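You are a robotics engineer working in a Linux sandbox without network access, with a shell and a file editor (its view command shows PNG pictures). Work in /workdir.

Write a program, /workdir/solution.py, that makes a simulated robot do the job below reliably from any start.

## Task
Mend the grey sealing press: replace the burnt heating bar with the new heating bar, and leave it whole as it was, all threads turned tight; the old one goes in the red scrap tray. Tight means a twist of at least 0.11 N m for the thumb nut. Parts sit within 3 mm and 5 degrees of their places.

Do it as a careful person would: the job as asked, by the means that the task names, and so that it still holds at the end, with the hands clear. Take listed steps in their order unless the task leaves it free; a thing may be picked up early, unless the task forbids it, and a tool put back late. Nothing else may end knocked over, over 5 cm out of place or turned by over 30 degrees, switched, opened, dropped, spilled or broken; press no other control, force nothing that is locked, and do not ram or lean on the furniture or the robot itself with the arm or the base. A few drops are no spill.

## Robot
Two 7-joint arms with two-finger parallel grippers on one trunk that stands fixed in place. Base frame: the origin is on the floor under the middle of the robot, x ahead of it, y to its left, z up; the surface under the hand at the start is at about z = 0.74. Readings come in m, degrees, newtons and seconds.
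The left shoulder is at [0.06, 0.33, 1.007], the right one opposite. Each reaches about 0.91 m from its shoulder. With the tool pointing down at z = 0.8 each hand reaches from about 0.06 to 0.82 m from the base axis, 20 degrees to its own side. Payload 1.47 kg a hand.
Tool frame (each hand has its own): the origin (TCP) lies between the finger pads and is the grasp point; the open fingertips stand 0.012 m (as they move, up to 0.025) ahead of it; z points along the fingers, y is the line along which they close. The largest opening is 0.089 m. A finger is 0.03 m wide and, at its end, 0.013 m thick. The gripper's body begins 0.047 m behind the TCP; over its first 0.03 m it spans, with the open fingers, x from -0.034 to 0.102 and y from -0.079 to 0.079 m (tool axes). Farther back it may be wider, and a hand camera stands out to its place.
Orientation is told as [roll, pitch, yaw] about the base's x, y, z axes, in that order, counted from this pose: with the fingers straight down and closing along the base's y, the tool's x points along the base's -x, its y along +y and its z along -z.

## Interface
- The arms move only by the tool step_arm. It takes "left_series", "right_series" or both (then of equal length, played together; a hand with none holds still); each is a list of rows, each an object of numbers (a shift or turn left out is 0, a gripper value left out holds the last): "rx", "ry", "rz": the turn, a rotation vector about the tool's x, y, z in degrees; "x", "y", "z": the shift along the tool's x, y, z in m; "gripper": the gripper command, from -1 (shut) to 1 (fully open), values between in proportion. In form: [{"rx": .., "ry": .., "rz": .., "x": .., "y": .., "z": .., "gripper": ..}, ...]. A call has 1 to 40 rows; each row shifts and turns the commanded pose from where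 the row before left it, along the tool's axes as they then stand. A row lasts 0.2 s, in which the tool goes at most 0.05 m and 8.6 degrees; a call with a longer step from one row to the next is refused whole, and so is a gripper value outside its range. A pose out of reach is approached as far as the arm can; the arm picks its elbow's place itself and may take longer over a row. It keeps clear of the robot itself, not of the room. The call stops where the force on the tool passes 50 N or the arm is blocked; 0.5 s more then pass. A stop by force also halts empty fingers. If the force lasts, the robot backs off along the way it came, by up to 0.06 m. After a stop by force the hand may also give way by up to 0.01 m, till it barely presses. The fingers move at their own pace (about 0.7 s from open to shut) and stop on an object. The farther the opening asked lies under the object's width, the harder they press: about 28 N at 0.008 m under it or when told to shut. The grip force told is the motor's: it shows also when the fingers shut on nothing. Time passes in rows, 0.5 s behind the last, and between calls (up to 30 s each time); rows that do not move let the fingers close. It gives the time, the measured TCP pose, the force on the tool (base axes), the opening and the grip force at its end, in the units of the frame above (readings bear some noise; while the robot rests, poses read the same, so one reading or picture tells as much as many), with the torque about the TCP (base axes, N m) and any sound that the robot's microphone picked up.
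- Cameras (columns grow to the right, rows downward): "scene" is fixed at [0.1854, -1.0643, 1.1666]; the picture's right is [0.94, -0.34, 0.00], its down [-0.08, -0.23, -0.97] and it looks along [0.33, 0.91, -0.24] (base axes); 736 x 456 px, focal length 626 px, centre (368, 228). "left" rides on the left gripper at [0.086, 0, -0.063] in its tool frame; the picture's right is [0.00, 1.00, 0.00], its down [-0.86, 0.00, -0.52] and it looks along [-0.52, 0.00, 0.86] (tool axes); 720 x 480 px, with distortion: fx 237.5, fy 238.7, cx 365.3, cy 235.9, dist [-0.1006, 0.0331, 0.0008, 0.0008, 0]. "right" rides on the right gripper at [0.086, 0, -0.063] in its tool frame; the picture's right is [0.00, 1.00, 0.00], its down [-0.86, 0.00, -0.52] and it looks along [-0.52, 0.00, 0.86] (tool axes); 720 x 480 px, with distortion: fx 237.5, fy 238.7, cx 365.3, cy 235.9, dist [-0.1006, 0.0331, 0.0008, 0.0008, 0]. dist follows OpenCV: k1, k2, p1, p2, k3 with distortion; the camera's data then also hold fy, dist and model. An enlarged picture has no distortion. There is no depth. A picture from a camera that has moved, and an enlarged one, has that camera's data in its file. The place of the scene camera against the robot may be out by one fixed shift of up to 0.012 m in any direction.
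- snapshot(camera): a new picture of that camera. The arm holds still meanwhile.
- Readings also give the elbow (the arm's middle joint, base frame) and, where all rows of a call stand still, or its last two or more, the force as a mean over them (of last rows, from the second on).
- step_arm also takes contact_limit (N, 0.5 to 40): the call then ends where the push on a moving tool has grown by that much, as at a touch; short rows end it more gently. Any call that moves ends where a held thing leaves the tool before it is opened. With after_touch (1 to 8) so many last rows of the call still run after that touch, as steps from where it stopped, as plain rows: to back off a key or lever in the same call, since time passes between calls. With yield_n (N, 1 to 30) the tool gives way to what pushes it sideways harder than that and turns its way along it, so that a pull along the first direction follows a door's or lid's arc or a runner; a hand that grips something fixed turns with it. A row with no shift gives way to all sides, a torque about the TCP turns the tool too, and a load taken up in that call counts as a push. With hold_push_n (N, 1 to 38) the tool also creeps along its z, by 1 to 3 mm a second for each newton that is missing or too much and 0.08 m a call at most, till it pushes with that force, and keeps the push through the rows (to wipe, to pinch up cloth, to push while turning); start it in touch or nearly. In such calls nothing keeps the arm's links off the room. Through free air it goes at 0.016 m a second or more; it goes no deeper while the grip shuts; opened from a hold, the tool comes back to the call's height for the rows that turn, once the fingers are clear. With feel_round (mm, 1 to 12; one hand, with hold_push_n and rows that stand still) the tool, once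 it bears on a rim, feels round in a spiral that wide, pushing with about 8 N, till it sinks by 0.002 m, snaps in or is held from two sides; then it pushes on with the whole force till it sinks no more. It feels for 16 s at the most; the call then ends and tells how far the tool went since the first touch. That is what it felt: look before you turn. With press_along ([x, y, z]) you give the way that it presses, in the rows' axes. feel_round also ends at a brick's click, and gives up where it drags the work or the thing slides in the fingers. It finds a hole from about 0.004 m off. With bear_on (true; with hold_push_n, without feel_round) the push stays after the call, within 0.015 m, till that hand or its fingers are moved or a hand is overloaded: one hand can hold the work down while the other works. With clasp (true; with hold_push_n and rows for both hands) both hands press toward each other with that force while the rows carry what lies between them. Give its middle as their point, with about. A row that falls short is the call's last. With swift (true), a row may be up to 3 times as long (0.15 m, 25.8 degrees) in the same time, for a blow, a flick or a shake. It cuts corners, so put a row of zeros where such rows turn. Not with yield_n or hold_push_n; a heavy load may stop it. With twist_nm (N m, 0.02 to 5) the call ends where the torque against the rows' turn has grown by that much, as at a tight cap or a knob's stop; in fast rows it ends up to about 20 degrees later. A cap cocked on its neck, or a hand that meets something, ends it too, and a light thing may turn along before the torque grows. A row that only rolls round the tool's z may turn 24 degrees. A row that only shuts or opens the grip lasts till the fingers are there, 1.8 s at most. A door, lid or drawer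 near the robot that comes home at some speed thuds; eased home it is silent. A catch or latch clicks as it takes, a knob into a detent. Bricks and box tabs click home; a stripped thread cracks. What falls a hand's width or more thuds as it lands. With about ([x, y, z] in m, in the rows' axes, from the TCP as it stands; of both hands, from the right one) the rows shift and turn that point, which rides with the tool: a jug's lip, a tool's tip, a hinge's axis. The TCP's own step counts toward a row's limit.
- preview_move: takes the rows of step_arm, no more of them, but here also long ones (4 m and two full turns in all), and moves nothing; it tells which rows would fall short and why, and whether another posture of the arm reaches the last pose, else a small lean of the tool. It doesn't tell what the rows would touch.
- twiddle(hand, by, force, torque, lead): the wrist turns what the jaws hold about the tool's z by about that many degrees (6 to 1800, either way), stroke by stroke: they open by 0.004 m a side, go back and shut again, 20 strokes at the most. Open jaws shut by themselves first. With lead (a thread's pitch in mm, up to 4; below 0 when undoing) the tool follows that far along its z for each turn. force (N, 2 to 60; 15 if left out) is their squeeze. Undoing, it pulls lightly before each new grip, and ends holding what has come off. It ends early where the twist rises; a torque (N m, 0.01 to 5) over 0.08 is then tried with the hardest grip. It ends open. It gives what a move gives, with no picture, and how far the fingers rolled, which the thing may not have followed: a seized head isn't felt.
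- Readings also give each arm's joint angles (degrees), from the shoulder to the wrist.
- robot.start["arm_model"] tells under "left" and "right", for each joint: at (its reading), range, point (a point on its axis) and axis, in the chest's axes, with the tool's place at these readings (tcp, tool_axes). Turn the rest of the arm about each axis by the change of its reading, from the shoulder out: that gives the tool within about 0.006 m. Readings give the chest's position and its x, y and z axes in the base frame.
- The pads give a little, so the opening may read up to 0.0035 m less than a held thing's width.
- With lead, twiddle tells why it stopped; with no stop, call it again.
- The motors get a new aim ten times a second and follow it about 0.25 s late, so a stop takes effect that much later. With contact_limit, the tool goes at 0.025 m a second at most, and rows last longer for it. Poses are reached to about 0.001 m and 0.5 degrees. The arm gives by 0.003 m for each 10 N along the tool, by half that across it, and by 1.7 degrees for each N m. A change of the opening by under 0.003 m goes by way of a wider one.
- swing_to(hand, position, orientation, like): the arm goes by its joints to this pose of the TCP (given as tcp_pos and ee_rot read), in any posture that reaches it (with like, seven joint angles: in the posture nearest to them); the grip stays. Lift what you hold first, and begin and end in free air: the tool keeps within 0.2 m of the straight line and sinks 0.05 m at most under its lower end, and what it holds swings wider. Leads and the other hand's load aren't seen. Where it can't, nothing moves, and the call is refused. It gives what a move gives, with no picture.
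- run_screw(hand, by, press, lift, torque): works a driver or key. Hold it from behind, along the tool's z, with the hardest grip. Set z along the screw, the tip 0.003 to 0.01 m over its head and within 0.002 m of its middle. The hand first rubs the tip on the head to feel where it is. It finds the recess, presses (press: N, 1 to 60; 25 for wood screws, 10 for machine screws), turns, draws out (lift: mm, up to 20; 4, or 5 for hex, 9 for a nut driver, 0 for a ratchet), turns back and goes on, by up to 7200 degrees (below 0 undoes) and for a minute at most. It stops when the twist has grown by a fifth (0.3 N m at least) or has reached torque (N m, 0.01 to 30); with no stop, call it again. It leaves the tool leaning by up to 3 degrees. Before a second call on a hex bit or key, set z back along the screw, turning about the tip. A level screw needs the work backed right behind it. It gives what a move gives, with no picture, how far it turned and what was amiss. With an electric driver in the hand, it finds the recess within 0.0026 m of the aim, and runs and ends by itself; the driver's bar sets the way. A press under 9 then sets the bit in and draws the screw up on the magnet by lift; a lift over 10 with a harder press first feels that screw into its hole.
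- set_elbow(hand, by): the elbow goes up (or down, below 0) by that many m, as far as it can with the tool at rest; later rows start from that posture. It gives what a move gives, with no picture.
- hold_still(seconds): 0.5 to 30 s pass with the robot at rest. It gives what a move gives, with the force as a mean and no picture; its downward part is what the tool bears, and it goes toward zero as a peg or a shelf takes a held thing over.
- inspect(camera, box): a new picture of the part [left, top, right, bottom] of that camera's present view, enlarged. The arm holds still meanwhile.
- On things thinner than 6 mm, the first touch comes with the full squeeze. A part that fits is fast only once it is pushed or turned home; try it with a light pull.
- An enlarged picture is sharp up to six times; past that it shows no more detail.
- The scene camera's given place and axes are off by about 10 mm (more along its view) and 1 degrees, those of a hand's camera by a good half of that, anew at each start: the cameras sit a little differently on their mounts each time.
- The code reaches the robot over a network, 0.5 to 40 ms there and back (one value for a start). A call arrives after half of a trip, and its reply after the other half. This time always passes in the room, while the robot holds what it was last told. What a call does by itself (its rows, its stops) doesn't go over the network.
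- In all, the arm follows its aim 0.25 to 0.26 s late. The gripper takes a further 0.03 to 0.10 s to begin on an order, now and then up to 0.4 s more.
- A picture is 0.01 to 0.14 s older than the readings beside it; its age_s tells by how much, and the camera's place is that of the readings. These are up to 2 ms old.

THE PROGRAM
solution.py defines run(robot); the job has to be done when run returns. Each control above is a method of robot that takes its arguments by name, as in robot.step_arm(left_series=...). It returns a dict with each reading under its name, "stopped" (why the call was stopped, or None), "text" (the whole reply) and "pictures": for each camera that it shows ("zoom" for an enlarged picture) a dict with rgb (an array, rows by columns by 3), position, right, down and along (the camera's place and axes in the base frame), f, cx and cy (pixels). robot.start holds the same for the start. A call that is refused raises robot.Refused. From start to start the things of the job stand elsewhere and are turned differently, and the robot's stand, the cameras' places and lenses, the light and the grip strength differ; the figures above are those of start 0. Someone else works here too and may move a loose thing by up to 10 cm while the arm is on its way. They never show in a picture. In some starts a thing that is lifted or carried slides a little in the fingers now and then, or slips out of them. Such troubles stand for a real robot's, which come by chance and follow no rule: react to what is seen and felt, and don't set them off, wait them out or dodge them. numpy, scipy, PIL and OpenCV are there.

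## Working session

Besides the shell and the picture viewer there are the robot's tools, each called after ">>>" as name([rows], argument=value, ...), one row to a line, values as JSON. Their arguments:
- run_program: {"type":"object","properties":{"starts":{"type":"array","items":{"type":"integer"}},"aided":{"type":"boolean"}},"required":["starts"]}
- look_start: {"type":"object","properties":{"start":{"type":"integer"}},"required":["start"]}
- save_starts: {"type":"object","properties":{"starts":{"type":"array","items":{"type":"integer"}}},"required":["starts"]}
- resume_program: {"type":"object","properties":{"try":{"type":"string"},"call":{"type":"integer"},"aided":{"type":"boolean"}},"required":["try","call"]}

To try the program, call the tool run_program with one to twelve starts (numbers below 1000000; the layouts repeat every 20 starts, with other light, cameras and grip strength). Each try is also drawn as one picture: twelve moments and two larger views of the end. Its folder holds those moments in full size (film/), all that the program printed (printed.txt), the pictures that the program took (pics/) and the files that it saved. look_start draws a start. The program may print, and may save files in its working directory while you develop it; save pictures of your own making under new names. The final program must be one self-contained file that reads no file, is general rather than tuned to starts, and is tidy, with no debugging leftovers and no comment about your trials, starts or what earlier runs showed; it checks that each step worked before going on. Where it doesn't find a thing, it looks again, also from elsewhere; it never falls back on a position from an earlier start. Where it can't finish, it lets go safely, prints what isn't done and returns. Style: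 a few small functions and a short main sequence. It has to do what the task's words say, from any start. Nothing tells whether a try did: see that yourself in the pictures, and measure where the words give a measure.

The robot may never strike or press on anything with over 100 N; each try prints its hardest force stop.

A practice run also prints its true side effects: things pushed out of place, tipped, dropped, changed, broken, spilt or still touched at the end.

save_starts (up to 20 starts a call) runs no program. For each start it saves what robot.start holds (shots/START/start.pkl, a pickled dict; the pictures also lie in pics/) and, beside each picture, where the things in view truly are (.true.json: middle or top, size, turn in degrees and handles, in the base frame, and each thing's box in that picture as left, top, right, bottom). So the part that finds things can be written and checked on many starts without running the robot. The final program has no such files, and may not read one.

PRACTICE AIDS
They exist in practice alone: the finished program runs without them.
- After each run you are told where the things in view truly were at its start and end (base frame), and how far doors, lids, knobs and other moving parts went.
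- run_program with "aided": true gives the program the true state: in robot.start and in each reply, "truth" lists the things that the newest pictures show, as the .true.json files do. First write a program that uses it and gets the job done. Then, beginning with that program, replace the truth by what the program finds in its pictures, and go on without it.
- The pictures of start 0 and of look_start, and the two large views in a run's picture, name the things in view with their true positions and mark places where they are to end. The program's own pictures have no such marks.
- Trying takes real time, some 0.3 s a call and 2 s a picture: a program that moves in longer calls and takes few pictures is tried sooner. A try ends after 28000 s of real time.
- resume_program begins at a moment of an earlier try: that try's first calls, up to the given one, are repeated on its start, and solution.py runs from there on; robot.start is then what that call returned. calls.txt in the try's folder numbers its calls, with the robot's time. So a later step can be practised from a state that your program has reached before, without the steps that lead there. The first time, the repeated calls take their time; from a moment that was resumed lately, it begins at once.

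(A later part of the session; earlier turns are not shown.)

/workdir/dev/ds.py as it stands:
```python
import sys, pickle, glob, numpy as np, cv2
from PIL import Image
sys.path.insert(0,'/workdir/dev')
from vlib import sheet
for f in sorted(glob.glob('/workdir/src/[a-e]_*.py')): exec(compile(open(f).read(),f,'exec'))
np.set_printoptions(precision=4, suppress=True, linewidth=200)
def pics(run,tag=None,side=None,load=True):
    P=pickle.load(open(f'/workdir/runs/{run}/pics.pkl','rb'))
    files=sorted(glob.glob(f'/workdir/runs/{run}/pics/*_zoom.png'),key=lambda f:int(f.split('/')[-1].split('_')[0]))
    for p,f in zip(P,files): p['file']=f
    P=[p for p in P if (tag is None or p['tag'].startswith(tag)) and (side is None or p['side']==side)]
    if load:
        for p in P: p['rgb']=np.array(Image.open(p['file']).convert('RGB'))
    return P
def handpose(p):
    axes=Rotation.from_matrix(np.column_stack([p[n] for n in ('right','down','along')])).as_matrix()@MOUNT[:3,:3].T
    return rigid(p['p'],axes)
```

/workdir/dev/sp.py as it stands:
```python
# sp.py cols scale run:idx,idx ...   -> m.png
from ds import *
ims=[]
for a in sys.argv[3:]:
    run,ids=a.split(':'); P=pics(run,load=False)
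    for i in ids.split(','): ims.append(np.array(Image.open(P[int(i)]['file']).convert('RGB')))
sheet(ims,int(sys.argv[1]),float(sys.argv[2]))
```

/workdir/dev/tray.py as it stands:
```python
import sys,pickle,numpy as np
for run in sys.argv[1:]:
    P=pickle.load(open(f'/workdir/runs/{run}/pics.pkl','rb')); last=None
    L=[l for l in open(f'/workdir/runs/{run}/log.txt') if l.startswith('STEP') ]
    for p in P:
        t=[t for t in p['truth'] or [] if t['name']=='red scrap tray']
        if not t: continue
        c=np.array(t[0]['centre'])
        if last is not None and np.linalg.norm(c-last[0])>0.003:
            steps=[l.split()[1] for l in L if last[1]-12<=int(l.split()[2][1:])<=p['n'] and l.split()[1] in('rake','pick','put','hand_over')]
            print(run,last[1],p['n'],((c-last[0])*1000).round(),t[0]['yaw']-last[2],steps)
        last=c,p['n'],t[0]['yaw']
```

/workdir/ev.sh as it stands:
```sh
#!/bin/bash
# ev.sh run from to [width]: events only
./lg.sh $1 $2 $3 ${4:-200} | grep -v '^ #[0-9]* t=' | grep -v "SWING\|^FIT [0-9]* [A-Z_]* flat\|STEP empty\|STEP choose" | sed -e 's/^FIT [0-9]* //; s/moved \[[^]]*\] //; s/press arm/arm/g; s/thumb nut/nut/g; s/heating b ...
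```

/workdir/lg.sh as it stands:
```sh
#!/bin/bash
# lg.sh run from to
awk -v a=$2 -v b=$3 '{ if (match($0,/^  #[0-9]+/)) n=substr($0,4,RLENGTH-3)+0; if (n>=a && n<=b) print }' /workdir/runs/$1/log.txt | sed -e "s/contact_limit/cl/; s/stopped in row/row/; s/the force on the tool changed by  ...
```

>>> run_program(starts=[252,253,254,255,256,257], aided=true)

```text
start 252: the program ran to its end; ended at 665 s after 458 calls; force stops 0; side effects: none; picture: runs/033_start252/film.png
truly, at the start (base frame, m): grey press body middle [0.586, 0.071, 0.789], turned -107.0 degrees; new heating bar middle [0.399, -0.007, 0.756], turned -92.0 degrees; cloth cover middle [0.584, 0.051, 0.798], turned -107.0 degrees; press arm middle [0.588, 0.065, 0.827], turned -107.0 degrees; thumb nut middle [0.617, 0.162, 0.803], turned -107.0 degrees; thumb nut middle [0.551, -0.06, 0.803], turned -107.0 degrees; scrap tray top [0.58, -0.212, 0.744], turned 172.0 degrees; yellow sample cone middle [0.437, 0.315, 0.806], turned -90.0 degrees; blue sample cone middle [0.513, 0.315, 0.806], turned -90.0 degrees; card rest middle [0.399, -0.007, 0.746], turned -92.0 degrees; red scrap tray middle [0.58, -0.212, 0.751], turned 172.0 degrees; red sample cone middle [0.589, 0.315, 0.806], turned -90.0 degrees; cone carrier middle [0.551, 0.315, 0.782], turned -90.0 degrees; green sample cone middle [0.665, 0.315, 0.806], turned -90.0 degrees; toothpick pot middle [0.426, 0.47, 0.769], turned -90.0 degrees; leaflet middle [0.85, -0.051, 0.873], turned -89.0 degrees
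truly, at the end (base frame, m): grey press body middle [0.586, 0.071, 0.789], turned -107.0 degrees; new heating bar middle [0.399, -0.007, 0.756], turned -92.0 degrees; cloth cover middle [0.584, 0.051, 0.798], turned -107.0 degrees; press arm middle [0.577, -0.41, 0.762], turned -5.0 degrees; thumb nut middle [0.617, 0.162, 0.803], turned -107.0 degrees; thumb nut middle [0.499, -0.053, 0.752], turned 165.0 degrees; scrap tray top [0.58, -0.212, 0.744], turned 172.0 degrees; yellow sample cone middle [0.437, 0.315, 0.806], turned -90.0 degrees; toothpick pot middle [0.426, 0.47, 0.769], turned -90.0 degrees; blue sample cone middle [0.513, 0.315, 0.806], turned -90.0 degrees; green t-shirt middle [0.406, -0.585, 0.762]; red sample cone middle [0.589, 0.315, 0.806], turned -90.0 degrees; cone carrier middle [0.551, 0.315, 0.782], turned -90.0 degrees; stand plinth middle [0.587, 0.53, 0.752], turned -90.0 degrees; green sample cone middle [0.665, 0.315, 0.806], turned -90.0 degrees; red checked tea towel middle [0.643, -0.567, 0.759]
[#150] INJECTED DROP after row 3
[#151] the thumb nut slipped out of the right hand; trying again
[#265] the thumb nut slipped out of the right hand; trying again
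[#315] the right hand fell short: stopped in row 9 (right hand): the force on the tool changed by as much as was asked; the commanded pose now lies on the row's line, as far along as the tool got; trying again
[#337] the right hand fell short: stopped in row 9 (right hand): the force on the tool changed by as much as was asked; the commanded pose now lies on the row's line, as far along as the tool got; trying again
[#359] the right hand fell short: stopped in row 11 (right hand): the force on the tool changed by as much as was asked; the commanded pose now lies on the row's line, as far along as the tool got; trying again
[#406] the right hand fell short: stopped in row 11 (right hand): the force on the tool changed by as much as was asked; the commanded pose now lies on the row's line, as far along as the tool got; trying again
[#428] the right hand fell short: stopped in row 9 (right hand): the force on the tool changed by as much as was asked; the commanded pose now lies on the row's line, as far along as the tool got; trying again
[#453] The press is not mended: the right hand fell short: stopped in row 10 (right hand): the force on the tool changed by as much as was asked; the commanded pose now lies on the row's line, as far along as the tool got.

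start 253: the program ran to its end; ended at 400 s after 302 calls; force stops 0; side effects: none; picture: runs/033_start253/film.png
truly, at the start (base frame, m): grey press body middle [0.618, -0.053, 0.789], turned -97.0 degrees; new heating bar middle [0.523, 0.215, 0.756], turned -125.0 degrees; cloth cover middle [0.619, -0.074, 0.798], turned -97.0 degrees; press arm middle [0.621, -0.059, 0.827], turned -97.0 degrees; thumb nut middle [0.634, 0.041, 0.803], turned -97.0 degrees; thumb nut middle [0.605, -0.189, 0.803], turned -97.0 degrees; scrap tray top [0.437, -0.089, 0.744], turned -89.0 degrees; yellow sample cone middle [0.437, 0.365, 0.806], turned -90.0 degrees; blue sample cone middle [0.513, 0.365, 0.806], turned -90.0 degrees; red scrap tray middle [0.437, -0.089, 0.751], turned -89.0 degrees; card rest middle [0.523, 0.215, 0.746], turned -125.0 degrees; red sample cone middle [0.589, 0.365, 0.806], turned -90.0 degrees; cone carrier middle [0.551, 0.365, 0.782], turned -90.0 degrees; green t-shirt middle [0.406, -0.535, 0.762]; green sample cone middle [0.665, 0.365, 0.806], turned -90.0 degrees; red checked tea towel middle [0.643, -0.517, 0.759]
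truly, at the end (base frame, m): grey press body middle [0.619, -0.054, 0.789], turned -97.0 degrees; new heating bar middle [0.523, 0.215, 0.756], turned -125.0 degrees; cloth cover middle [0.62, -0.074, 0.798], turned -97.0 degrees; press arm middle [0.582, -0.361, 0.762], turned -5.0 degrees; thumb nut middle [0.634, 0.041, 0.803], turned -97.0 degrees; thumb nut middle [0.514, -0.196, 0.748], turned -175.0 degrees; scrap tray top [0.432, -0.091, 0.744], turned -91.0 degrees; red scrap tray middle [0.432, -0.091, 0.751], turned -91.0 degrees; yellow sample cone middle [0.437, 0.365, 0.806], turned -90.0 degrees; blue sample cone middle [0.513, 0.365, 0.806], turned -90.0 degrees; toothpick pot middle [0.426, 0.52, 0.769], turned -90.0 degrees; red sample cone middle [0.589, 0.365, 0.806], turned -90.0 degrees; cone carrier middle [0.551, 0.365, 0.782], turned -90.0 degrees; green t-shirt middle [0.406, -0.535, 0.762]; red checked tea towel middle [0.643, -0.517, 0.759]; green sample cone middle [0.665, 0.365, 0.806], turned -90.0 degrees
[#155] INJECTED DROP after row 2
[#156] the thumb nut slipped out of the right hand; trying again
[#246] the right hand fell short: out of reach; trying again
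[#249] the right hand fell short: out of reach; trying again
[#252] the right hand fell short: out of reach; trying again
[#255] the right hand fell short: out of reach; trying again
[#258] the right hand fell short: out of reach; trying again
[#261] the right hand fell short: out of reach; trying again
[#264] The press is not mended: the right hand fell short: out of reach.
[#267] the right hand fell short: out of reach; trying again
[#272] the right hand fell short: out of reach; trying again
[#277] the right hand fell short: out of reach; trying again
[#282] the right hand fell short: out of reach; trying again
[#287] the right hand fell short: out of reach; trying again
[#292] the right hand fell short: out of reach; trying again
[#297] the right hand fell short: out of reach; trying again
[#302] The hands are not clear: the right hand fell short: out of reach.

start 254: the program ran to its end; ended at 1583 s after 1146 calls; force stops 0; side effects: none; picture: runs/033_start254/film.png
truly, at the start (base frame, m): grey press body middle [0.576, -0.116, 0.789], turned -84.0 degrees; new heating bar middle [0.524, 0.164, 0.756], turned -113.0 degrees; cloth cover middle [0.582, -0.135, 0.798], turned -84.0 degrees; press arm middle [0.581, -0.12, 0.827], turned -84.0 degrees; thumb nut middle [0.571, -0.02, 0.803], turned -84.0 degrees; thumb nut middle [0.593, -0.251, 0.803], turned -84.0 degrees; scrap tray top [0.415, -0.141, 0.744], turned -90.0 degrees; red scrap tray middle [0.415, -0.141, 0.751], turned -90.0 degrees; yellow sample cone middle [0.437, 0.315, 0.806], turned -90.0 degrees; blue sample cone middle [0.513, 0.315, 0.806], turned -90.0 degrees; card rest middle [0.524, 0.164, 0.746], turned -113.0 degrees; red sample cone middle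 [0.589, 0.315, 0.806], turned -90.0 degrees; cone carrier middle [0.551, 0.315, 0.782], turned -90.0 degrees; green sample cone middle [0.665, 0.315, 0.806], turned -90.0 degrees; green t-shirt middle [0.406, -0.585, 0.762]
truly, at the end (base frame, m): grey press body middle [0.575, -0.116, 0.789], turned -85.0 degrees; new heating bar middle [0.581, -0.135, 0.796], turned -85.0 degrees; cloth cover middle [0.581, -0.135, 0.798], turned -85.0 degrees; press arm middle [0.58, -0.12, 0.827], turned -85.0 degrees; thumb nut middle [0.571, -0.02, 0.803], turned -58.0 degrees; thumb nut middle [0.592, -0.251, 0.803], turned 61.0 degrees; burnt heating bar middle [0.355, -0.139, 0.748], turned -107.0 degrees; scrap tray top [0.356, -0.139, 0.744], turned -108.0 degrees; yellow sample cone middle [0.437, 0.315, 0.806], turned -90.0 degrees; toothpick pot middle [0.426, 0.47, 0.769], turned -90.0 degrees; blue sample cone middle [0.513, 0.315, 0.806], turned -90.0 degrees; green t-shirt middle [0.406, -0.585, 0.762]; red sample cone middle [0.589, 0.315, 0.806], turned -90.0 degrees; cone carrier middle [0.551, 0.315, 0.782], turned -90.0 degrees; stand plinth middle [0.587, 0.53, 0.752], turned -90.0 degrees; green sample cone middle [0.665, 0.315, 0.806], turned -90.0 degrees
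[#156] INJECTED DROP after row 1
[#157] the thumb nut slipped out of the right hand; trying again
[#235] the thumb nut slipped out of the right hand; trying again
[#447] INJECTED DROP after row 5
[#448] the burnt heating bar slipped out of the right hand; trying again
[#663] the new heating bar slipped out of the right hand; trying again
[#817] INJECTED DROP after row 3
[#818] the thumb nut slipped out of the right hand; trying again
[#1142] The press is mended, and the burnt bar is in the scrap tray.

start 255: the program ran to its end; ended at 920 s after 650 calls; force stops 0; side effects: none; picture: runs/033_start255/film.png
truly, at the start (base frame, m): grey press body middle [0.535, 0.07, 0.789], turned -98.0 degrees; new heating bar middle [0.358, 0.16, 0.756], turned -80.0 degrees; cloth cover middle [0.536, 0.05, 0.798], turned -98.0 degrees; press arm middle [0.538, 0.065, 0.827], turned -98.0 degrees; thumb nut middle [0.553, 0.165, 0.803], turned -98.0 degrees; thumb nut middle [0.52, -0.065, 0.803], turned -98.0 degrees; scrap tray top [0.385, -0.085, 0.744], turned -87.0 degrees; blue sample cone middle [0.463, 0.365, 0.806], turned -90.0 degrees; yellow sample cone middle [0.387, 0.365, 0.806], turned -90.0 degrees; red sample cone middle [0.539, 0.365, 0.806], turned -90.0 degrees; red scrap tray middle [0.385, -0.085, 0.751], turned -87.0 degrees; green sample cone middle [0.615, 0.365, 0.806], turned -90.0 degrees; cone carrier middle [0.501, 0.365, 0.782], turned -90.0 degrees; card rest middle [0.358, 0.16, 0.746], turned -80.0 degrees; leaflet middle [0.759, -0.06, 0.873], turned -88.0 degrees; toothpick pot middle [0.376, 0.52, 0.769], turned -90.0 degrees
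truly, at the end (base frame, m): grey press body middle [0.534, 0.07, 0.789], turned -99.0 degrees; new heating bar middle [0.358, 0.16, 0.756], turned -80.0 degrees; cloth cover middle [0.535, 0.05, 0.798], turned -99.0 degrees; press arm middle [0.535, -0.363, 0.762], turned -5.0 degrees; thumb nut middle [0.552, 0.165, 0.803], turned -99.0 degrees; thumb nut middle [0.597, -0.202, 0.752], turned 95.0 degrees; scrap tray top [0.385, -0.085, 0.744], turned -87.0 degrees; yellow sample cone middle [0.387, 0.365, 0.806], turned -90.0 degrees; blue sample cone middle [0.463, 0.365, 0.806], turned -90.0 degrees; toothpick pot middle [0.376, 0.52, 0.769], turned -90.0 degrees; red sample cone middle [0.539, 0.365, 0.806], turned -90.0 degrees; green t-shirt middle [0.356, -0.535, 0.762]; cone carrier middle [0.501, 0.365, 0.782], turned -90.0 degrees; green sample cone middle [0.615, 0.365, 0.806], turned -90.0 degrees; stand plinth middle [0.537, 0.58, 0.752], turned -90.0 degrees; red checked tea towel middle [0.593, -0.517, 0.759]
[#155] the thumb nut slipped out of the right hand; trying again
[#181] INJECTED DROP after row 6
[#182] the thumb nut slipped out of the right hand; trying again
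[#283] the right hand fell short: stopped in row 10 (right hand): the force on the tool changed by as much as was asked; the commanded pose now lies on the row's line, as far along as the tool got; trying again
[#358] the right hand fell short: stopped in row 10 (right hand): the force on the tool changed by as much as was asked; the commanded pose now lies on the row's line, as far along as the tool got; trying again
[#433] the right hand fell short: stopped in row 10 (right hand): the force on the tool changed by as much as was asked; the commanded pose now lies on the row's line, as far along as the tool got; trying again
[#508] the right hand fell short: stopped in row 10 (right hand): the force on the tool changed by as much as was asked; the commanded pose now lies on the row's line, as far along as the tool got; trying again
[#618] the thumb nut slipped out of the right hand; trying again
[#645] The press is not mended: the thumb nut slipped out of the right hand.

start 256: the program ran to its end; ended at 2778 s after 2118 calls; force stops 0; side effects: none; picture: runs/033_start256/film.png
truly, at the start (base frame, m): grey press body middle [0.551, -0.082, 0.789], turned -73.0 degrees; new heating bar middle [0.371, 0.13, 0.756], turned -101.0 degrees; cloth cover middle [0.561, -0.1, 0.798], turned -73.0 degrees; press arm middle [0.557, -0.085, 0.827], turned -73.0 degrees; thumb nut middle [0.526, 0.011, 0.803], turned -73.0 degrees; thumb nut middle [0.596, -0.21, 0.803], turned -73.0 degrees; scrap tray top [0.381, -0.155, 0.744], turned -90.0 degrees; blue sample cone middle [0.463, 0.315, 0.806], turned -90.0 degrees; card rest middle [0.371, 0.13, 0.746], turned -101.0 degrees; yellow sample cone middle [0.387, 0.315, 0.806], turned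 -90.0 degrees; red sample cone middle [0.539, 0.315, 0.806], turned -90.0 degrees; red scrap tray middle [0.381, -0.155, 0.751], turned -90.0 degrees; cone carrier middle [0.501, 0.315, 0.782], turned -90.0 degrees; green sample cone middle [0.615, 0.315, 0.806], turned -90.0 degrees; leaflet middle [0.775, -0.021, 0.873], turned -89.0 degrees; red checked tea towel middle [0.593, -0.567, 0.759]
truly, at the end (base frame, m): grey press body middle [0.551, -0.082, 0.789], turned -73.0 degrees; new heating bar middle [0.371, 0.13, 0.756], turned -101.0 degrees; cloth cover middle [0.484, -0.195, 0.746], turned -93.0 degrees; press arm middle [0.56, -0.413, 0.762], turned -5.0 degrees; thumb nut middle [0.615, 0.142, 0.748], turned -26.0 degrees; thumb nut middle [0.596, -0.302, 0.748], turned -53.0 degrees; burnt heating bar middle [0.468, -0.142, 0.744], turned -93.0 degrees; scrap tray top [0.386, -0.188, 0.744], turned -84.0 degrees; yellow sample cone middle [0.387, 0.315, 0.806], turned -90.0 degrees; blue sample cone middle [0.463, 0.315, 0.806], turned -90.0 degrees; toothpick pot middle [0.376, 0.47, 0.769], turned -90.0 degrees; red sample cone middle [0.539, 0.315, 0.806], turned -90.0 degrees; green t-shirt middle [0.356, -0.585, 0.762]; cone carrier middle [0.501, 0.315, 0.782], turned -90.0 degrees; stand plinth middle [0.537, 0.53, 0.752], turned -90.0 degrees; green sample cone middle [0.615, 0.315, 0.806], turned -90.0 degrees
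[#255] INJECTED DROP after row 5
[#256] the thumb nut slipped out of the left hand; trying again
[#362] INJECTED DROP after row 9
[#363] the burnt heating bar slipped out of the right hand; trying again
[#886] the burnt heating bar is not to be found; trying again
[#1092] the burnt heating bar is not to be found; trying again
[#1294] the burnt heating bar is not to be found; trying again
[#1506] the burnt heating bar is not to be found; trying again
[#1707] the burnt heating bar is not to be found; trying again
[#1908] the burnt heating bar is not to be found; trying again
[#2115] The press is not mended: the burnt heating bar is not to be found.

start 257: the program ran to its end; ended at 1613 s after 1179 calls; force stops 0; side effects: none; picture: runs/033_start257/film.png
truly, at the start (base frame, m): grey press body middle [0.62, -0.036, 0.789], turned -87.0 degrees; new heating bar middle [0.393, 0.1, 0.756], turned -84.0 degrees; cloth cover middle [0.625, -0.056, 0.798], turned -87.0 degrees; press arm middle [0.624, -0.041, 0.827], turned -87.0 degrees; thumb nut middle [0.619, 0.06, 0.803], turned -87.0 degrees; thumb nut middle [0.631, -0.172, 0.803], turned -87.0 degrees; scrap tray top [0.496, -0.097, 0.744], turned 91.0 degrees; card rest middle [0.393, 0.1, 0.746], turned -84.0 degrees; blue sample cone middle [0.463, 0.365, 0.806], turned -90.0 degrees; yellow sample cone middle [0.387, 0.365, 0.806], turned -90.0 degrees; red sample cone middle [0.539, 0.365, 0.806], turned -90.0 degrees; cone carrier middle [0.501, 0.365, 0.782], turned -90.0 degrees; red scrap tray middle [0.496, -0.097, 0.751], turned 91.0 degrees; green sample cone middle [0.615, 0.365, 0.806], turned -90.0 degrees; green t-shirt middle [0.356, -0.535, 0.762]; leaflet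 middle [0.799, -0.033, 0.873], turned -89.0 degrees
truly, at the end (base frame, m): grey press body middle [0.62, -0.036, 0.789], turned -87.0 degrees; new heating bar middle [0.625, -0.055, 0.796], turned -87.0 degrees; cloth cover middle [0.624, -0.055, 0.798], turned -87.0 degrees; press arm middle [0.624, -0.04, 0.827], turned -87.0 degrees; thumb nut middle [0.619, 0.06, 0.803], turned -60.0 degrees; thumb nut middle [0.63, -0.171, 0.803], turned -139.0 degrees; burnt heating bar middle [0.493, -0.078, 0.748], turned -91.0 degrees; scrap tray top [0.488, -0.098, 0.744], turned 88.0 degrees; yellow sample cone middle [0.387, 0.365, 0.806], turned -90.0 degrees; blue sample cone middle [0.463, 0.365, 0.806], turned -90.0 degrees; toothpick pot middle [0.376, 0.52, 0.769], turned -90.0 degrees; red sample cone middle [0.539, 0.365, 0.806], turned -90.0 degrees; green t-shirt middle [0.356, -0.535, 0.762]; cone carrier middle [0.501, 0.365, 0.782], turned -90.0 degrees; green sample cone middle [0.615, 0.365, 0.806], turned -90.0 degrees; stand plinth middle [0.537, 0.58, 0.752], turned -90.0 degrees
[#158] INJECTED DROP after row 6
[#159] the thumb nut slipped out of the right hand; trying again
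[#261] the right hand fell short: stopped in row 10 (right hand): the force on the tool changed by as much as was asked; the commanded pose now lies on the row's line, as far along as the tool got; trying again
[#473] INJECTED DROP after row 12
[#474] the thumb nut slipped out of the left hand; trying again
[#571] INJECTED DROP after row 9
[#572] the burnt heating bar slipped out of the right hand; trying again
[#765] INJECTED DROP after row 8
[#766] the thumb nut slipped out of the right hand; trying again
[#958] INJECTED DROP after row 3
[#959] the thumb nut slipped out of the left hand; trying again
[#1175] The press is mended, and the burnt bar is in the scrap tray.
```

```bash
cd /workdir; ./lg.sh 033_start253 225 250 200 | cut -c1-200 | grep -v "^FIT\|^HOME"; echo; ./ev.sh 033_start252 150 460 170 | grep "STEP\|PRINT\|PEER\|PARK" | grep -v "STEP peer\|STEP move" | cut -c1-170 | head -40
```

```text
 #225 t=323.1 r 4 p=[0.4743 -0.2635 0.9011] r=[0.1 -0.2 -77.2] F=[0.9 0.2 -0.6] Tz=0.01 w=0.0889 q=[-36.9 -6.7 45.4] 
 #228 t=325.0 r 2 p=[0.5332 -0.2495 0.9001] r=[0. -0.2 -77.2] F=[0. 0. -0.4] Tz=-0.01 w=0.0889 q=[-35.1 9. 46.3] 
STEP pick #230 t=326.1 ['right', 'thumb nut lie 90 [519.8 -195.2 742.1] [0. 0. -127.]', '[523. -192.6 773.2] [0. -10. -142.]']
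 #231 t=328.4 r 8 p=[0.36 -0.4507 1.0599] r=[0.1 0.3 -59.9] F=[0.4 0.3 1.] Tz=-0.03 w=0.0889 q=[-44.5 -32. 16.8] 
 #232 t=331.7 r 14 p=[0.5227 -0.1925 0.9004] r=[-0.1 -10. -141.9] F=[0.3 -0.4 0.5] Tz=0.01 w=0.0884 q=[-103.7 -29.1 112.8] 
 #233 t=332.8 r 1 g p=[0.5226 -0.192 0.9004] r=[-0.1 -10.1 -141.9] F=[-0.5 1.2 -0.1] Tz=0.01 w=0.0364 q=[-103.8 -29.2 112.9] 
 #234 t=337.4 r 11 {'cl': 10} p=[0.5223 -0.1932 0.7989] r=[-0.1 -10.1 -141.9] F=[-0.5 -0.2 0.3] Tz=-0.02 w=0.0364 q=[-110.9 -38.1 123.1] 
 #235 t=338.1 r 1 p=[0.5223 -0.1932 0.799] r=[-0.1 -10.1 -141.9] F=[-0.6 0.5 0.] Tz=0.01 w=0.0364 q=[-110.9 -38. 123.] 
 #236 t=338.8 r 1 p=[0.5234 -0.1927 0.7976] r=[-0.1 -10.1 -141.9] F=[-0.7 -0.4 0.9] Tz=-0.02 w=0.0364 q=[-111.1 -38.3 123.2] 
 #237 t=340.8 r 7 {'cl': 6} p=[0.5225 -0.1928 0.7734] r=[-0.1 -10.2 -141.9] F=[-1.1 0.6 -0.2] Tz=-0.01 w=0.0364 q=[-112.7 -40.9 125.6] 
 #238 t=341.9 r 1 g p=[0.5225 -0.1928 0.7733] r=[-0.1 -10.2 -141.9] F=[-0.1 0.1 -1.2] Tz=0.02 w=0.0224 q=[-112.7 -40.9 125.6] 
 #239 t=343.8 r 7 {'cl': 14} p=[0.5222 -0.1931 0.794] r=[-0.1 -10.1 -141.9] F=[-0.8 -1.1 -1.1] Tz=0.03 w=0.0224 q=[-111. -38.8 123.2] 
STEP lay_aside #239 t=343.8 ['right', 'thumb nut lie 90 [519.8 -195.2 742.1] [0. 0. -127.]']
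STEP choose_parking #239 t=343.8 ['thumb nut lie 90 [519.8 -195.2 742.1] [0. 0. -127.]', '[513.9 -199.8 767.4] [0. 0. -142.]']
PARK [518. -196. 740.] [0. 0. 180.]
STEP put #239 t=343.8 ['right', '[518. -196. 740.] [0. 0. 180.]']
 #240 t=349.5 r 23 p=[0.4979 -0.1891 0.8044] r=[0. 59.9 160.] F=[-1.1 -0.6 -0.6] Tz=0.0 w=0.0224 q=[-88.9 -48.3 140.3] 
 #241 t=351.0 r 3 {'cl': 6} p=[0.4979 -0.1888 0.7794] r=[0. 59.8 159.9] F=[0.3 0.5 -0.3] Tz=-0.03 w=0.0224 q=[-92.3 -52.1 144.] 
 #242 t=353.0 r 17 {'cl': 4} p=[0.4988 -0.189 0.7703] r=[0.1 59.8 160.] F=[0.6 0.2 0.7] Tz=0.01 w=0.0224 q=[-93.2 -53.8 144.9] STOP row 8 (right hand): force
 #243 t=353.9 r 1 g p=[0.4982 -0.1892 0.7705] r=[0.1 59.8 160.1] F=[0. 0.1 -0.3] Tz=0.02 w=0.0348 q=[-93. -53.8 144.8] 
 #244 t=356.1 r 8 p=[0.4981 -0.1891 0.9005] r=[0. 59.8 160.1] F=[-0.4 -0.4 0.5] Tz=-0.02 w=0.0348 q=[-75.9 -33.5 124.5] 
 #245 t=357.2 r 1 g p=[0.4977 -0.1888 0.8996] r=[0.1 59.8 160.1] F=[0.3 0.7 0.3] Tz=-0.01 w=0.0889 q=[-75.9 -33.8 124.6] 
STEP peer #245 t=357.2 ['right', 'thumb nut lie 90 [518. -196. 740.] [0. 0. 160.]', '[518. -196. 740.] [0. 0. 160.]']
 #246 t=359.4 r 27 p=[0.4973 -0.1889 0.9008] r=[0.4 8.6 160.2] F=[-0.3 0.2 -0.1] Tz=-0.03 w=0.0889 q=[-153.2 -24.9 173.] ['right hand out of reach, approached as far as the arm can: row 8 (row 8: join
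PRINT the right hand fell short: out of reach; trying again
 #247 t=360.1 l 1 g p=[0.3593 0.4502 1.0596] r=[-0.1 0. 60.] F=[-0.3 0.6 0.5] Tz=-0.02 w=0.0887 q=[-19.5 -30.6 -1.9] 
 #248 t=360.8 r 1 g p=[0.4971 -0.1888 0.9006] r=[0.4 8.5 160.1] F=[-0.2 -0.6 0.7] Tz=-0.02 w=0.0889 q=[-153.2 -25. 173.] 
STEP move #248 t=360.8 ['thumb nut lie 90 [518. -196. 740.] [0. 0. 160.]']
STEP peer #248 t=360.8 ['right', 'thumb nut lie 90 [518. -196. 740.] [0. 0. 160.]', '[518. -196. 740.] [0. 0. 160.]']
 #249 t=361.6 r 21 p=[0.4959 -0.1884 0.9003] r=[1.6 7.6 160.3] F=[-0.2 0.2 0.5] Tz=-0.02 w=0.0889 q=[-153. -26.2 173.] ['right hand out of reach, approached as far as the arm can: row 1 (row 1: joint 
PRINT the right hand fell short: out of reach; trying again
 #250 t=362.3 l 1 g p=[0.3592 0.4502 1.0596] r=[-0.1 0. 60.] F=[0.5 -0.6 0.1] Tz=0.0 w=0.0887 q=[-19.5 -30.7 -1.9] 

PRINT the nut slipped out of the right hand; trying again
PEER [490.5 -68.7 744.] [-165.6] 90 [([0.617, 0.162, 0.803], -107.0, 0), ([0.491, -0.07, 0.752], -72.0, 90)]
STEP rake #198 t=273.8 ['nut lie 90 [490.5 -68.7 744.] [-165.6]']
PEER [480.9 -74.3 741.] [-90.] 180 [([0.617, 0.162, 0.803], -107.0, 0), ([0.479, -0.076, 0.751], -41.0, 52)]
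STEP pick #226 t=320.3 ['right', 'nut lie 180 [480.9 -74.3 741.] [-90.]', '[473.1 -76.4 771.1] [0. -20. 15.]']
STEP lay_aside #233 t=336.3 ['right', 'nut lie 180 [480.9 -74.3 741.] [-90.]']
PARK [466. -94. 740.] [5.]
STEP put #233 t=336.3 ['right', '[466. -94. 740.] [5.]']
PEER [462.5 -101.8 744.8] [176.3] 180 [([0.617, 0.162, 0.803], -107.0, 0), ([0.462, -0.102, 0.748], 110.0, 180)]
STEP pick #257 t=377.3 ['right', 'nut lie 180 [462.5 -101.8 744.8] [176.3]', '[455.3 -105.4 774.9] [-0. -20. 26.3]']
STEP lay_aside #264 t=394.1 ['right', 'nut lie 180 [462.5 -101.8 744.8] [176.3]']
PARK [466. -94. 740.] [5.]
STEP put #264 t=394.1 ['right', '[466. -94. 740.] [5.]']
PRINT the nut slipped out of the right hand; trying again
PEER [458.6 -111. 791.7] [0.3 -39. -115.4] None [([0.617, 0.162, 0.803], -107.0, 0), ([0.499, -0.053, 0.752], 165.0, 90)]
PEER [500.2 -48.6 741.] [-107.7] 90 [([0.617, 0.162, 0.803], -107.0, 0), ([0.499, -0.053, 0.752], 165.0, 90)]
STEP rake #312 t=448.9 ['nut lie 90 [500.2 -48.6 741.] [-107.7]']
PRINT the right hand fell short: row 9 (right hand): force
PEER [498.1 -55.5 740.3] [-104.] 90 [([0.617, 0.162, 0.803], -107.0, 0), ([0.499, -0.053, 0.752], 165.0, 90)]
STEP rake #334 t=478.7 ['nut lie 90 [498.1 -55.5 740.3] [-104.]']
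PRINT the right hand fell short: row 9 (right hand): force
PEER [498. -55.7 741.3] [-107.7] 90 [([0.617, 0.162, 0.803], -107.0, 0), ([0.499, -0.053, 0.752], 165.0, 90)]
STEP pick #356 t=519.0 ['right', 'nut lie 90 [498. -55.7 741.3] [-107.7]', '[494. -56.6 772.5] [0. -10. 12.3]']
PRINT the right hand fell short: row 11 (right hand): force
PEER [498.8 -53.4 741.4] [-104.6] 90 [([0.617, 0.162, 0.803], -107.0, 0), ([0.499, -0.053, 0.752], 165.0, 90)]
STEP rake #378 t=547.3 ['nut lie 90 [498.8 -53.4 741.4] [-104.6]']
PEER [499.5 -50.6 741.5] [3.] 90 [([0.617, 0.162, 0.803], -107.0, 0), ([0.499, -0.053, 0.752], 165.0, 90)]
STEP pick #403 t=580.6 ['right', 'nut lie 90 [499.5 -50.6 741.5] [3.]', '[495.5 -49.8 772.7] [0. -10. -12.]']
PRINT the right hand fell short: row 11 (right hand): force
PEER [498.4 -54.7 740.8] [-105.1] 90 [([0.617, 0.162, 0.803], -107.0, 0), ([0.499, -0.053, 0.752], 165.0, 90)]
STEP rake #425 t=608.0 ['nut lie 90 [498.4 -54.7 740.8] [-105.1]']
PRINT the right hand fell short: row 9 (right hand): force
PEER [498.4 -54.6 741.2] [-107.] 90 [([0.617, 0.162, 0.803], -107.0, 0), ([0.499, -0.053, 0.752], 165.0, 90)]
STEP pick #450 t=647.8 ['right', 'nut lie 90 [498.4 -54.6 741.2] [-107.]', '[502.4 -53.7 772.3] [0. -10. -167.]']
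PRINT The press is not mended: the right hand fell short: row 10 (right hand): force
```

```bash
cd /workdir; ./ev.sh 033_start255 150 650 170 | grep "STEP\|PRINT\|PEER\|PARK" | grep -v "STEP peer\|STEP move" | cut -c1-170 | head -60
```

```text
PRINT the nut slipped out of the right hand; trying again
STEP pick #167 t=257.7 ['right', 'nut [519.5 -65.1 800.] [-10.5]', '[519.5 -65.1 831.5] [-85.5]']
STEP put #180 t=276.8 ['right', '[598. -194. 740.] [130.]']
PRINT INJECTED DROP after row 6
PRINT the nut slipped out of the right hand; trying again
PEER [571.6 -89.7 748.] [177.3] 180 [([0.552, 0.164, 0.803], -98.0, 0), ([0.572, -0.09, 0.748], 31.0, 180)]
STEP rake #228 t=330.5 ['nut lie 180 [571.6 -89.7 748.] [177.3]']
PEER [569.5 -139.9 748.] [177.3] None [([0.552, 0.164, 0.803], -98.0, 0), ([0.572, -0.09, 0.748], 31.0, 180)]
PEER [571.1 -89. 748.7] [-3.] 180 [([0.552, 0.164, 0.803], -98.0, 0), ([0.572, -0.09, 0.748], 31.0, 180)]
STEP pick #280 t=400.7 ['right', 'nut lie 180 [571.1 -89. 748.7] [-3.]', '[564.4 -84.6 778.7] [0. -20. -33.]']
PRINT the right hand fell short: row 10 (right hand): force
PEER [571.3 -89.7 748.1] [177.5] 180 [([0.552, 0.164, 0.803], -98.0, 0), ([0.572, -0.09, 0.748], 31.0, 180)]
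STEP rake #302 t=426.4 ['nut lie 180 [571.3 -89.7 748.1] [177.5]']
PEER [568.6 -139.8 748.1] [177.5] None [([0.552, 0.164, 0.803], -98.0, 0), ([0.572, -0.09, 0.748], 31.0, 180)]
PEER [570.9 -89.4 747.7] [173.7] 180 [([0.552, 0.164, 0.803], -98.0, 0), ([0.572, -0.09, 0.748], 31.0, 180)]
STEP pick #355 t=498.0 ['right', 'nut lie 180 [570.9 -89.4 747.7] [173.7]', '[570.9 -89.4 779.2] [-36.3]']
PRINT the right hand fell short: row 10 (right hand): force
PEER [571.2 -89.5 749.4] [1.7] 180 [([0.552, 0.164, 0.803], -98.0, 0), ([0.572, -0.09, 0.748], 31.0, 180)]
STEP rake #377 t=525.4 ['nut lie 180 [571.2 -89.5 749.4] [1.7]']
PEER [572.6 -140.3 749.4] [1.7] None [([0.552, 0.164, 0.803], -98.0, 0), ([0.572, -0.09, 0.748], 31.0, 180)]
PEER [571.1 -89.6 748.2] [176.5] 180 [([0.552, 0.164, 0.803], -98.0, 0), ([0.572, -0.09, 0.748], 31.0, 180)]
STEP pick #430 t=592.5 ['right', 'nut lie 180 [571.1 -89.6 748.2] [176.5]', '[576.4 -95.6 778.2] [0. -20. 131.5]']
PRINT the right hand fell short: row 10 (right hand): force
PEER [570.4 -90.2 746.5] [-177.1] 180 [([0.552, 0.164, 0.803], -98.0, 0), ([0.572, -0.09, 0.748], 31.0, 180)]
STEP rake #452 t=625.1 ['nut lie 180 [570.4 -90.2 746.5] [-177.1]']
PEER [573.5 -139.6 746.5] [-177.1] None [([0.552, 0.164, 0.803], -98.0, 0), ([0.572, -0.09, 0.748], 31.0, 180)]
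PEER [570.9 -89.5 748.5] [-8.3] 180 [([0.552, 0.164, 0.803], -98.0, 0), ([0.572, -0.09, 0.748], 31.0, 180)]
STEP pick #505 t=696.2 ['right', 'nut lie 180 [570.9 -89.5 748.5] [-8.3]', '[566.8 -88.9 779.6] [0. -10. -8.3]']
PRINT the right hand fell short: row 10 (right hand): force
PEER [571.2 -89.5 747.5] [-14.] 180 [([0.552, 0.165, 0.803], -99.0, 0), ([0.572, -0.09, 0.748], 31.0, 180)]
STEP rake #527 t=725.0 ['nut lie 180 [571.2 -89.5 747.5] [-14.]']
PEER [578.8 -139.8 747.5] [-14.] None [([0.552, 0.165, 0.803], -99.0, 0), ([0.572, -0.09, 0.748], 31.0, 180)]
PEER [571.1 -89.8 745.3] [-22.8] 180 [([0.552, 0.165, 0.803], -99.0, 0), ([0.572, -0.09, 0.748], 31.0, 180)]
STEP pick #579 t=804.0 ['right', 'nut lie 180 [571.1 -89.8 745.3] [-22.8]', '[571.1 -89.8 776.8] [-7.8]']
STEP lay_aside #586 t=819.3 ['right', 'nut lie 180 [571.1 -89.8 745.3] [-22.8]']
PARK [598. -194. 740.] [-50.]
STEP put #586 t=819.3 ['right', '[598. -194. 740.] [-50.]']
PEER [594.8 -184.8 745.1] [-173.8] 90 [([0.552, 0.165, 0.803], -99.0, 0), ([0.595, -0.185, 0.752], -82.0, 90)]
STEP pick #609 t=859.1 ['right', 'nut lie 90 [594.8 -184.8 745.1] [-173.8]', '[594.8 -184.8 776.6] [-173.8]']
PRINT the nut slipped out of the right hand; trying again
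PEER [599.6 -204.2 745.8] [-175.4] 90 [([0.552, 0.165, 0.803], -99.0, 0), ([0.598, -0.205, 0.752], 96.0, 90)]
STEP pick #637 t=894.4 ['right', 'nut lie 90 [599.6 -204.2 745.8] [-175.4]', '[599.6 -204.2 777.3] [-175.4]']
PRINT The press is not mended: the nut slipped out of the right hand.
```

```bash
cd /workdir; ./ev.sh 033_start256 360 700 190 | grep "STEP\|PRINT\|PEER\|PARK" | grep -v "STEP peer\|STEP move" | cut -c1-170 | head -24; ./ev.sh 033_start256 660 790 190 | grep -v "^HOME" | cut -c1-150 | head -30; python dev/tray.py 033_start254 033_start256 033_start257 033_start253
```

```text
STEP put #361 t=501.2 ['right', '[380.8 -154.6 744.] [89.9]']
PRINT INJECTED DROP after row 9
PRINT the burnt bar slipped out of the right hand; trying again
PEER [350. -180. 752.] [90.] None [([0.437, -0.135, 0.744], -89.0, 180)]
PEER [431.6 -131.8 749.9] [0. -0.4 -90.] 90 [([0.437, -0.135, 0.744], -89.0, 180)]
PEER [431.6 -131.8 749.9] [0. -0.4 -90.] None [([0.437, -0.135, 0.744], -89.0, 180)]
PEER [350. -180. 752.] [-90.] None [([0.437, -0.135, 0.744], -89.0, 180)]
PEER [350. -130. 752.] [-90.] None [([0.437, -0.135, 0.744], -89.0, 180)]
PEER [348. -128. 752.] [-90.] None [([0.437, -0.135, 0.744], -89.0, 180)]
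PEER [348. -182. 752.] [-90.] None [([0.437, -0.135, 0.744], -89.0, 180)]
PEER [302. -86. 770.] [-90.] None [([0.437, -0.135, 0.744], -89.0, 180)]
PEER [302. -62. 770.] [-90.] None [([0.437, -0.135, 0.744], -89.0, 180)]
PEER [431.6 -131.2 750.6] [0. 0.2 89.9] 90 [([0.437, -0.135, 0.744], -89.0, 180)]
STEP rake #547 t=777.7 ['burnt bar lie 90 [431.6 -131.2 750.6] [0. 0.2 89.9]']
PEER [450.6 -134.5 749.5] [-0. 3.7 89.8] 90 [([0.449, -0.137, 0.744], -91.0, 180)]
PEER [450.9 -133.7 749.8] [0. 2.7 89.3] 90 [([0.449, -0.137, 0.744], -91.0, 180)]
STEP rake #615 t=851.0 ['burnt bar lie 90 [450.9 -133.7 749.8] [0. 2.7 89.3]']
PEER [468.5 -138.8 747.1] [0. 1.3 87.1] 90 [([0.468, -0.142, 0.744], -93.0, 180)]
PEER [468.7 -138.2 747.4] [0. -1.4 -93.] 90 [([0.468, -0.142, 0.744], -93.0, 180)]
STEP rake #672 t=927.2 ['burnt bar lie 90 [468.7 -138.2 747.4] [0. -1.4 -93.]']
PEER [420.7 -136.2 747.4] [0. -1.4 -93.] None [([0.468, -0.142, 0.744], -93.0, 180)]
PEER [468.7 -138.2 747.4] [0. -1.4 -93.] 90 [([0.468, -0.142, 0.744], -93.0, 180)]
OLD_BAR loose [469.1 -141.1 743.1] [-0. -1.9 -93.5] agree [0.25, 0.23] [([0.468, -0.142, 0.744], -93.0, 180)]
OLD_BAR loose [465.7 -135. 751.1] [0.1 -0.4 -93.6] agree [0.34, 0.3] [([0.468, -0.142, 0.744], -93.0, 180)]
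OLD_BAR loose [465.8 -134.9 751.2] [0.1 -0.5 -93.6] agree [0.36, 0.25] [([0.468, -0.142, 0.744], -93.0, 180)]
STEP rake #672 t=927.2 ['burnt bar lie 90 [468.7 -138.2 747.4] [0. -1.4 -93.]']
STEP peer #682 t=949.4 ['right', 'burnt bar lie 90 [420.7 -136.2 747.4] [0. -1.4 -93.]', '[420.7 -136.2 747.4] [0. -1.4 -93.]']
PEER [420.7 -136.2 747.4] [0. -1.4 -93.] None [([0.468, -0.142, 0.744], -93.0, 180)]
SEARCH burnt bar [163, 164] 0.18 None [436 -284 740] 57 | 0.17 None [436 -282 744] 57 | 0.08 None [538 -216 792] 126
OLD_BAR loose [436.5 -284.1 739.3] [0. 0.5 -122.8] agree [0.0, 0.0] []
OLD_BAR loose [432.4 -282.4 734.7] [0. 3.1 -122.7] agree [0.2, 0.0] []
OLD_BAR loose [433.1 -279.9 730.4] [-0. 5.7 -122.4] agree [0.22, 0.25] []
SEARCH burnt bar [163, 164] 0.09 None [418 -296 740] 42 | 0.08 None [418 -294 744] 42 | 0.08 None [538 -216 792] 126
SEARCH burnt bar [163, 164] 0.58 90 [352 -166 752] 96 | 0.57 90 [358 -252 740] 96 | 0.54 90 [362 -242 770] 96
STEP peer #709 t=982.6 ['right', 'burnt bar lie 90 [420.7 -136.2 747.4] [0. -1.4 -93.]', '[352. -166. 752.] [-84.]']
PEER [352. -166. 752.] [-84.] None [([0.468, -0.142, 0.744], -93.0, 180)]
SEARCH burnt bar [163, 164] 0.57 90 [360 -248 752] 96 | 0.57 90 [358 -252 740] 96 | 0.54 90 [362 -242 770] 96
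STEP peer #718 t=992.9 ['right', 'burnt bar lie 90 [420.7 -136.2 747.4] [0. -1.4 -93.]', '[360. -248. 752.] [-84.]']
PEER [360. -248. 752.] [-84.] None [([0.468, -0.142, 0.744], -93.0, 180)]
SEARCH burnt bar [163, 164] 0.18 None [436 -284 740] 57 | 0.17 None [436 -282 744] 57 | 0.08 None [538 -216 792] 126
STEP peer #727 t=1001.0 ['right', 'burnt bar lie 90 [420.7 -136.2 747.4] [0. -1.4 -93.]', '[436. -284. 740.] [-123.]']
PEER [436. -284. 740.] [-123.] None [([0.468, -0.142, 0.744], -93.0, 180)]
SEARCH burnt bar [163, 164] 0.09 None [418 -296 740] 42 | 0.08 None [418 -294 744] 42 | 0.08 None [538 -216 792] 126
SEARCH burnt bar [178, 179] 0.17 None [436 -282 740] 63 | 0.17 None [444 -280 744] 66 | 0.07 None [522 -106 792] 78
OLD_BAR loose [438.1 -280.3 741.8] [-0. -0.5 -118.2] agree [0.22, 0.0] []
OLD_BAR loose [436.3 -282.7 740.7] [-0. 0.1 -119.5] agree [0.19, 0.0] []
OLD_BAR loose [434.3 -278.9 731.] [-0.3 5.5 -121.8] agree [0.22, 0.25] []
SEARCH burnt bar [178, 179] 0.11 None [448 -262 744] 69 | 0.10 None [500 -274 740] 96 | 0.07 None [522 -106 792] 78
SEARCH burnt bar [178, 179] 0.75 90 [244 -134 752] 89 | 0.72 90 [364 -174 770] 96 | 0.69 90 [350 -222 740] 96
STEP peer #752 t=1047.9 ['right', 'burnt bar lie 90 [420.7 -136.2 747.4] [0. -1.4 -93.]', '[244. -134. 752.] [-90.]']
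PEER [244. -134. 752.] [-90.] None [([0.468, -0.142, 0.744], -93.0, 180)]
033_start254 254 272 [-4.  3.  0.] -1.0 ['pick', 'put']
033_start254 491 504 [-55.  -1.   0.] -17.0 ['rake']
033_start256 547 561 [ 18. -15.   0.] -1.0 ['rake']
033_start256 615 628 [ 17. -15.   0.] -2.0 ['rake']
033_start256 672 686 [-30.  -3.   0.] 9.0 ['rake']
033_start257 73 168 [-8. -2.  0.] -3.0 ['pick', 'put']
033_start253 202 218 [-3.  1.  0.] -1.0 ['pick', 'put']
```

```bash
cd /workdir; ./ev.sh 033_start254 445 600 190 | grep "STEP\|PRINT\|PEER\|PARK" | grep -v "STEP peer\|STEP move" | cut -c1-170 | head -14; echo;  ./ev.sh 033_start257 570 660 190 | grep "STEP\|PRINT\|PEER\|PARK" | grep -v "STEP peer\|STEP move" | cut -c1-170 | head -8; echo; ./ev.sh 033_start253 155 230 190 | grep "STEP\|PRINT\|PEER\|PARK" | grep -v "STEP peer\|STEP move" | cut -c1-170 | head -8
```

```text
STEP put #446 t=648.2 ['right', '[410.8 -137.6 744.] [89.1]']
PRINT INJECTED DROP after row 5
PRINT the burnt bar slipped out of the right hand; trying again
STEP rake #491 t=689.2 ['burnt bar [519.3 -135.5 741.5] [-0.2 -1.1 92.9]']
STEP rake #558 t=783.5 ['burnt bar [492.1 -147.5 740.] [102.5]']

STEP put #570 t=816.4 ['right', '[488.4 -98.4 744.] [87.5]']
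PRINT INJECTED DROP after row 9
PRINT the burnt bar slipped out of the right hand; trying again
STEP rake #615 t=858.5 ['burnt bar [516. -89.5 744.] [87.8]']
STEP pick #657 t=904.4 ['right', 'new bar [393.2 100.5 752.] [95.6]', '[393.2 100.5 779.] [-84.4]']

PRINT the nut slipped out of the right hand; trying again
PEER [575. -176.1 795.5] [-22.7] 180 [([0.634, 0.041, 0.803], -97.0, 0), ([0.575, -0.177, 0.8], -179.0, 180)]
STEP pick #202 t=281.7 ['right', 'nut lie 180 [575. -176.1 795.5] [-22.7]', '[567. -177.2 825.6] [0. -20. 7.3]']
STEP lay_aside #209 t=295.9 ['right', 'nut lie 180 [575. -176.1 795.5] [-22.7]']
PARK [520. -194. 740.] [0.]
STEP put #209 t=295.9 ['right', '[520. -194. 740.] [0.]']
PEER [519.8 -195.2 742.1] [-127.] 90 [([0.634, 0.041, 0.803], -97.0, 0), ([0.521, -0.195, 0.752], -37.0, 90)]
STEP pick #230 t=326.1 ['right', 'nut lie 90 [519.8 -195.2 742.1] [-127.]', '[523. -192.6 773.2] [0. -10. -142.]']
```

```bash
cd /workdir; grep -n "HOME OLD_BAR/90 0.[5-9]" runs/033_start256/log.txt | head -4 | cut -c1-140; grep -A3 "PEER \[468.7" runs/033_start256/log.txt | head -4 | cut -c1-100; grep -h "heating bar.*\(180\|17[0-9]\))\]" runs/0*/log.txt | head -0; for r in runs/0[23]*; do grep -h "^FIT [0-9]* NEW_BAR.*, 1[78][0-9])\]" $r/log.txt | head -1 | cut -c1-200 | sed "s|^|$r |"; done
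```

```text
582:HOME OLD_BAR/90 0.52 [ 468.5 -138.8  747.1] [ 0.   1.3 87.1] [142, 143, 144]
583:HOME OLD_BAR/90 0.52 [ 468.5 -138.8  747.1] [  0.   -1.3 -92.9] [142, 143, 144]
```

```bash
cd /workdir; grep -h "^FIT [0-9]* OLD_BAR" runs/033_start256/log.txt | cut -c1-175 | awk 'NR%3==0' | head -12; cd dev; python sp.py 3 0.6 033_start256:142,143,144,145,146,147
```

```text
FIT 52 OLD_BAR loose [560.8 -99.9 791.5] [ -0.1   0.1 107.4] moved [-0.3  0.5 -0.5] agree [1.0, 1.0] [([0.561, -0.1, 0.796], -73.0, 0)]
FIT 59 OLD_BAR loose [ 560.9 -100.2  791.1] [ -0.    0.2 107.4] moved [-0.4 -0.1 -0.9] agree [1.0, 1.0] [([0.561, -0.1, 0.796], -73.0, 0)]
FIT 62 OLD_BAR loose [ 445.6 -134.4  789.8] [-0.2  0.9 97. ] moved [1.2 0.3 2.7] agree [0.09, 0.14] [([0.437, -0.135, 0.744], -89.0, 180)]
FIT 69 OLD_BAR loose [ 433.6 -130.9  750.3] [  0.    0.6 -89.6] moved [-0.9  2.   0.4] agree [0.23, 0.34] [([0.437, -0.135, 0.744], -89.0, 180)]
FIT 90 OLD_BAR loose [ 442.1 -134.   743. ] [ -0.   -0.  -73.5] moved [-0.   0.1 -1. ] agree [0.23, 0.22] [([0.437, -0.135, 0.744], -89.0, 180)]
FIT 93 OLD_BAR flat [ 441.9 -133.7  744. ] [  0.    0.  -73.6] moved [-0.3 -0.1 -0. ] agree [0.25, 0.22] [([0.437, -0.135, 0.744], -89.0, 180)]
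FIT 98 OLD_BAR loose [ 429.6 -127.3  751.1] [ 0.1  1.6 95.3] moved [3.8 2.  0.6] agree [0.42, 0.2] [([0.437, -0.135, 0.744], -89.0, 180)]
FIT 103 OLD_BAR loose [ 444.1 -137.1  743.6] [ 0.1  0.9 92.5] moved [-2.3  6.5 -6.1] agree [0.34, 0.33] [([0.449, -0.137, 0.744], -91.0, 180)]
FIT 115 OLD_BAR loose [ 446.1 -131.2  747.9] [ 0.   2.2 90.1] moved [ 2.5  4.8 -1.8] agree [0.3, 0.23] [([0.449, -0.137, 0.744], -91.0, 180)]
FIT 120 OLD_BAR loose [ 465.7 -135.   751.1] [-0.1  0.5 86.4] moved [3.5 3.  4. ] agree [0.23, 0.34] [([0.468, -0.142, 0.744], -93.0, 180)]
FIT 129 OLD_BAR loose [ 465.8 -134.9  751.2] [  0.1  -0.5 -93.6] moved [-3.  -3.1  3.8] agree [0.36, 0.25] [([0.468, -0.142, 0.744], -93.0, 180)]
FIT 134 OLD_BAR loose [ 433.1 -279.9  730.4] [  -0.     5.7 -122.4] moved [-1.9 -4.7 -9.6] agree [0.22, 0.25] []
```

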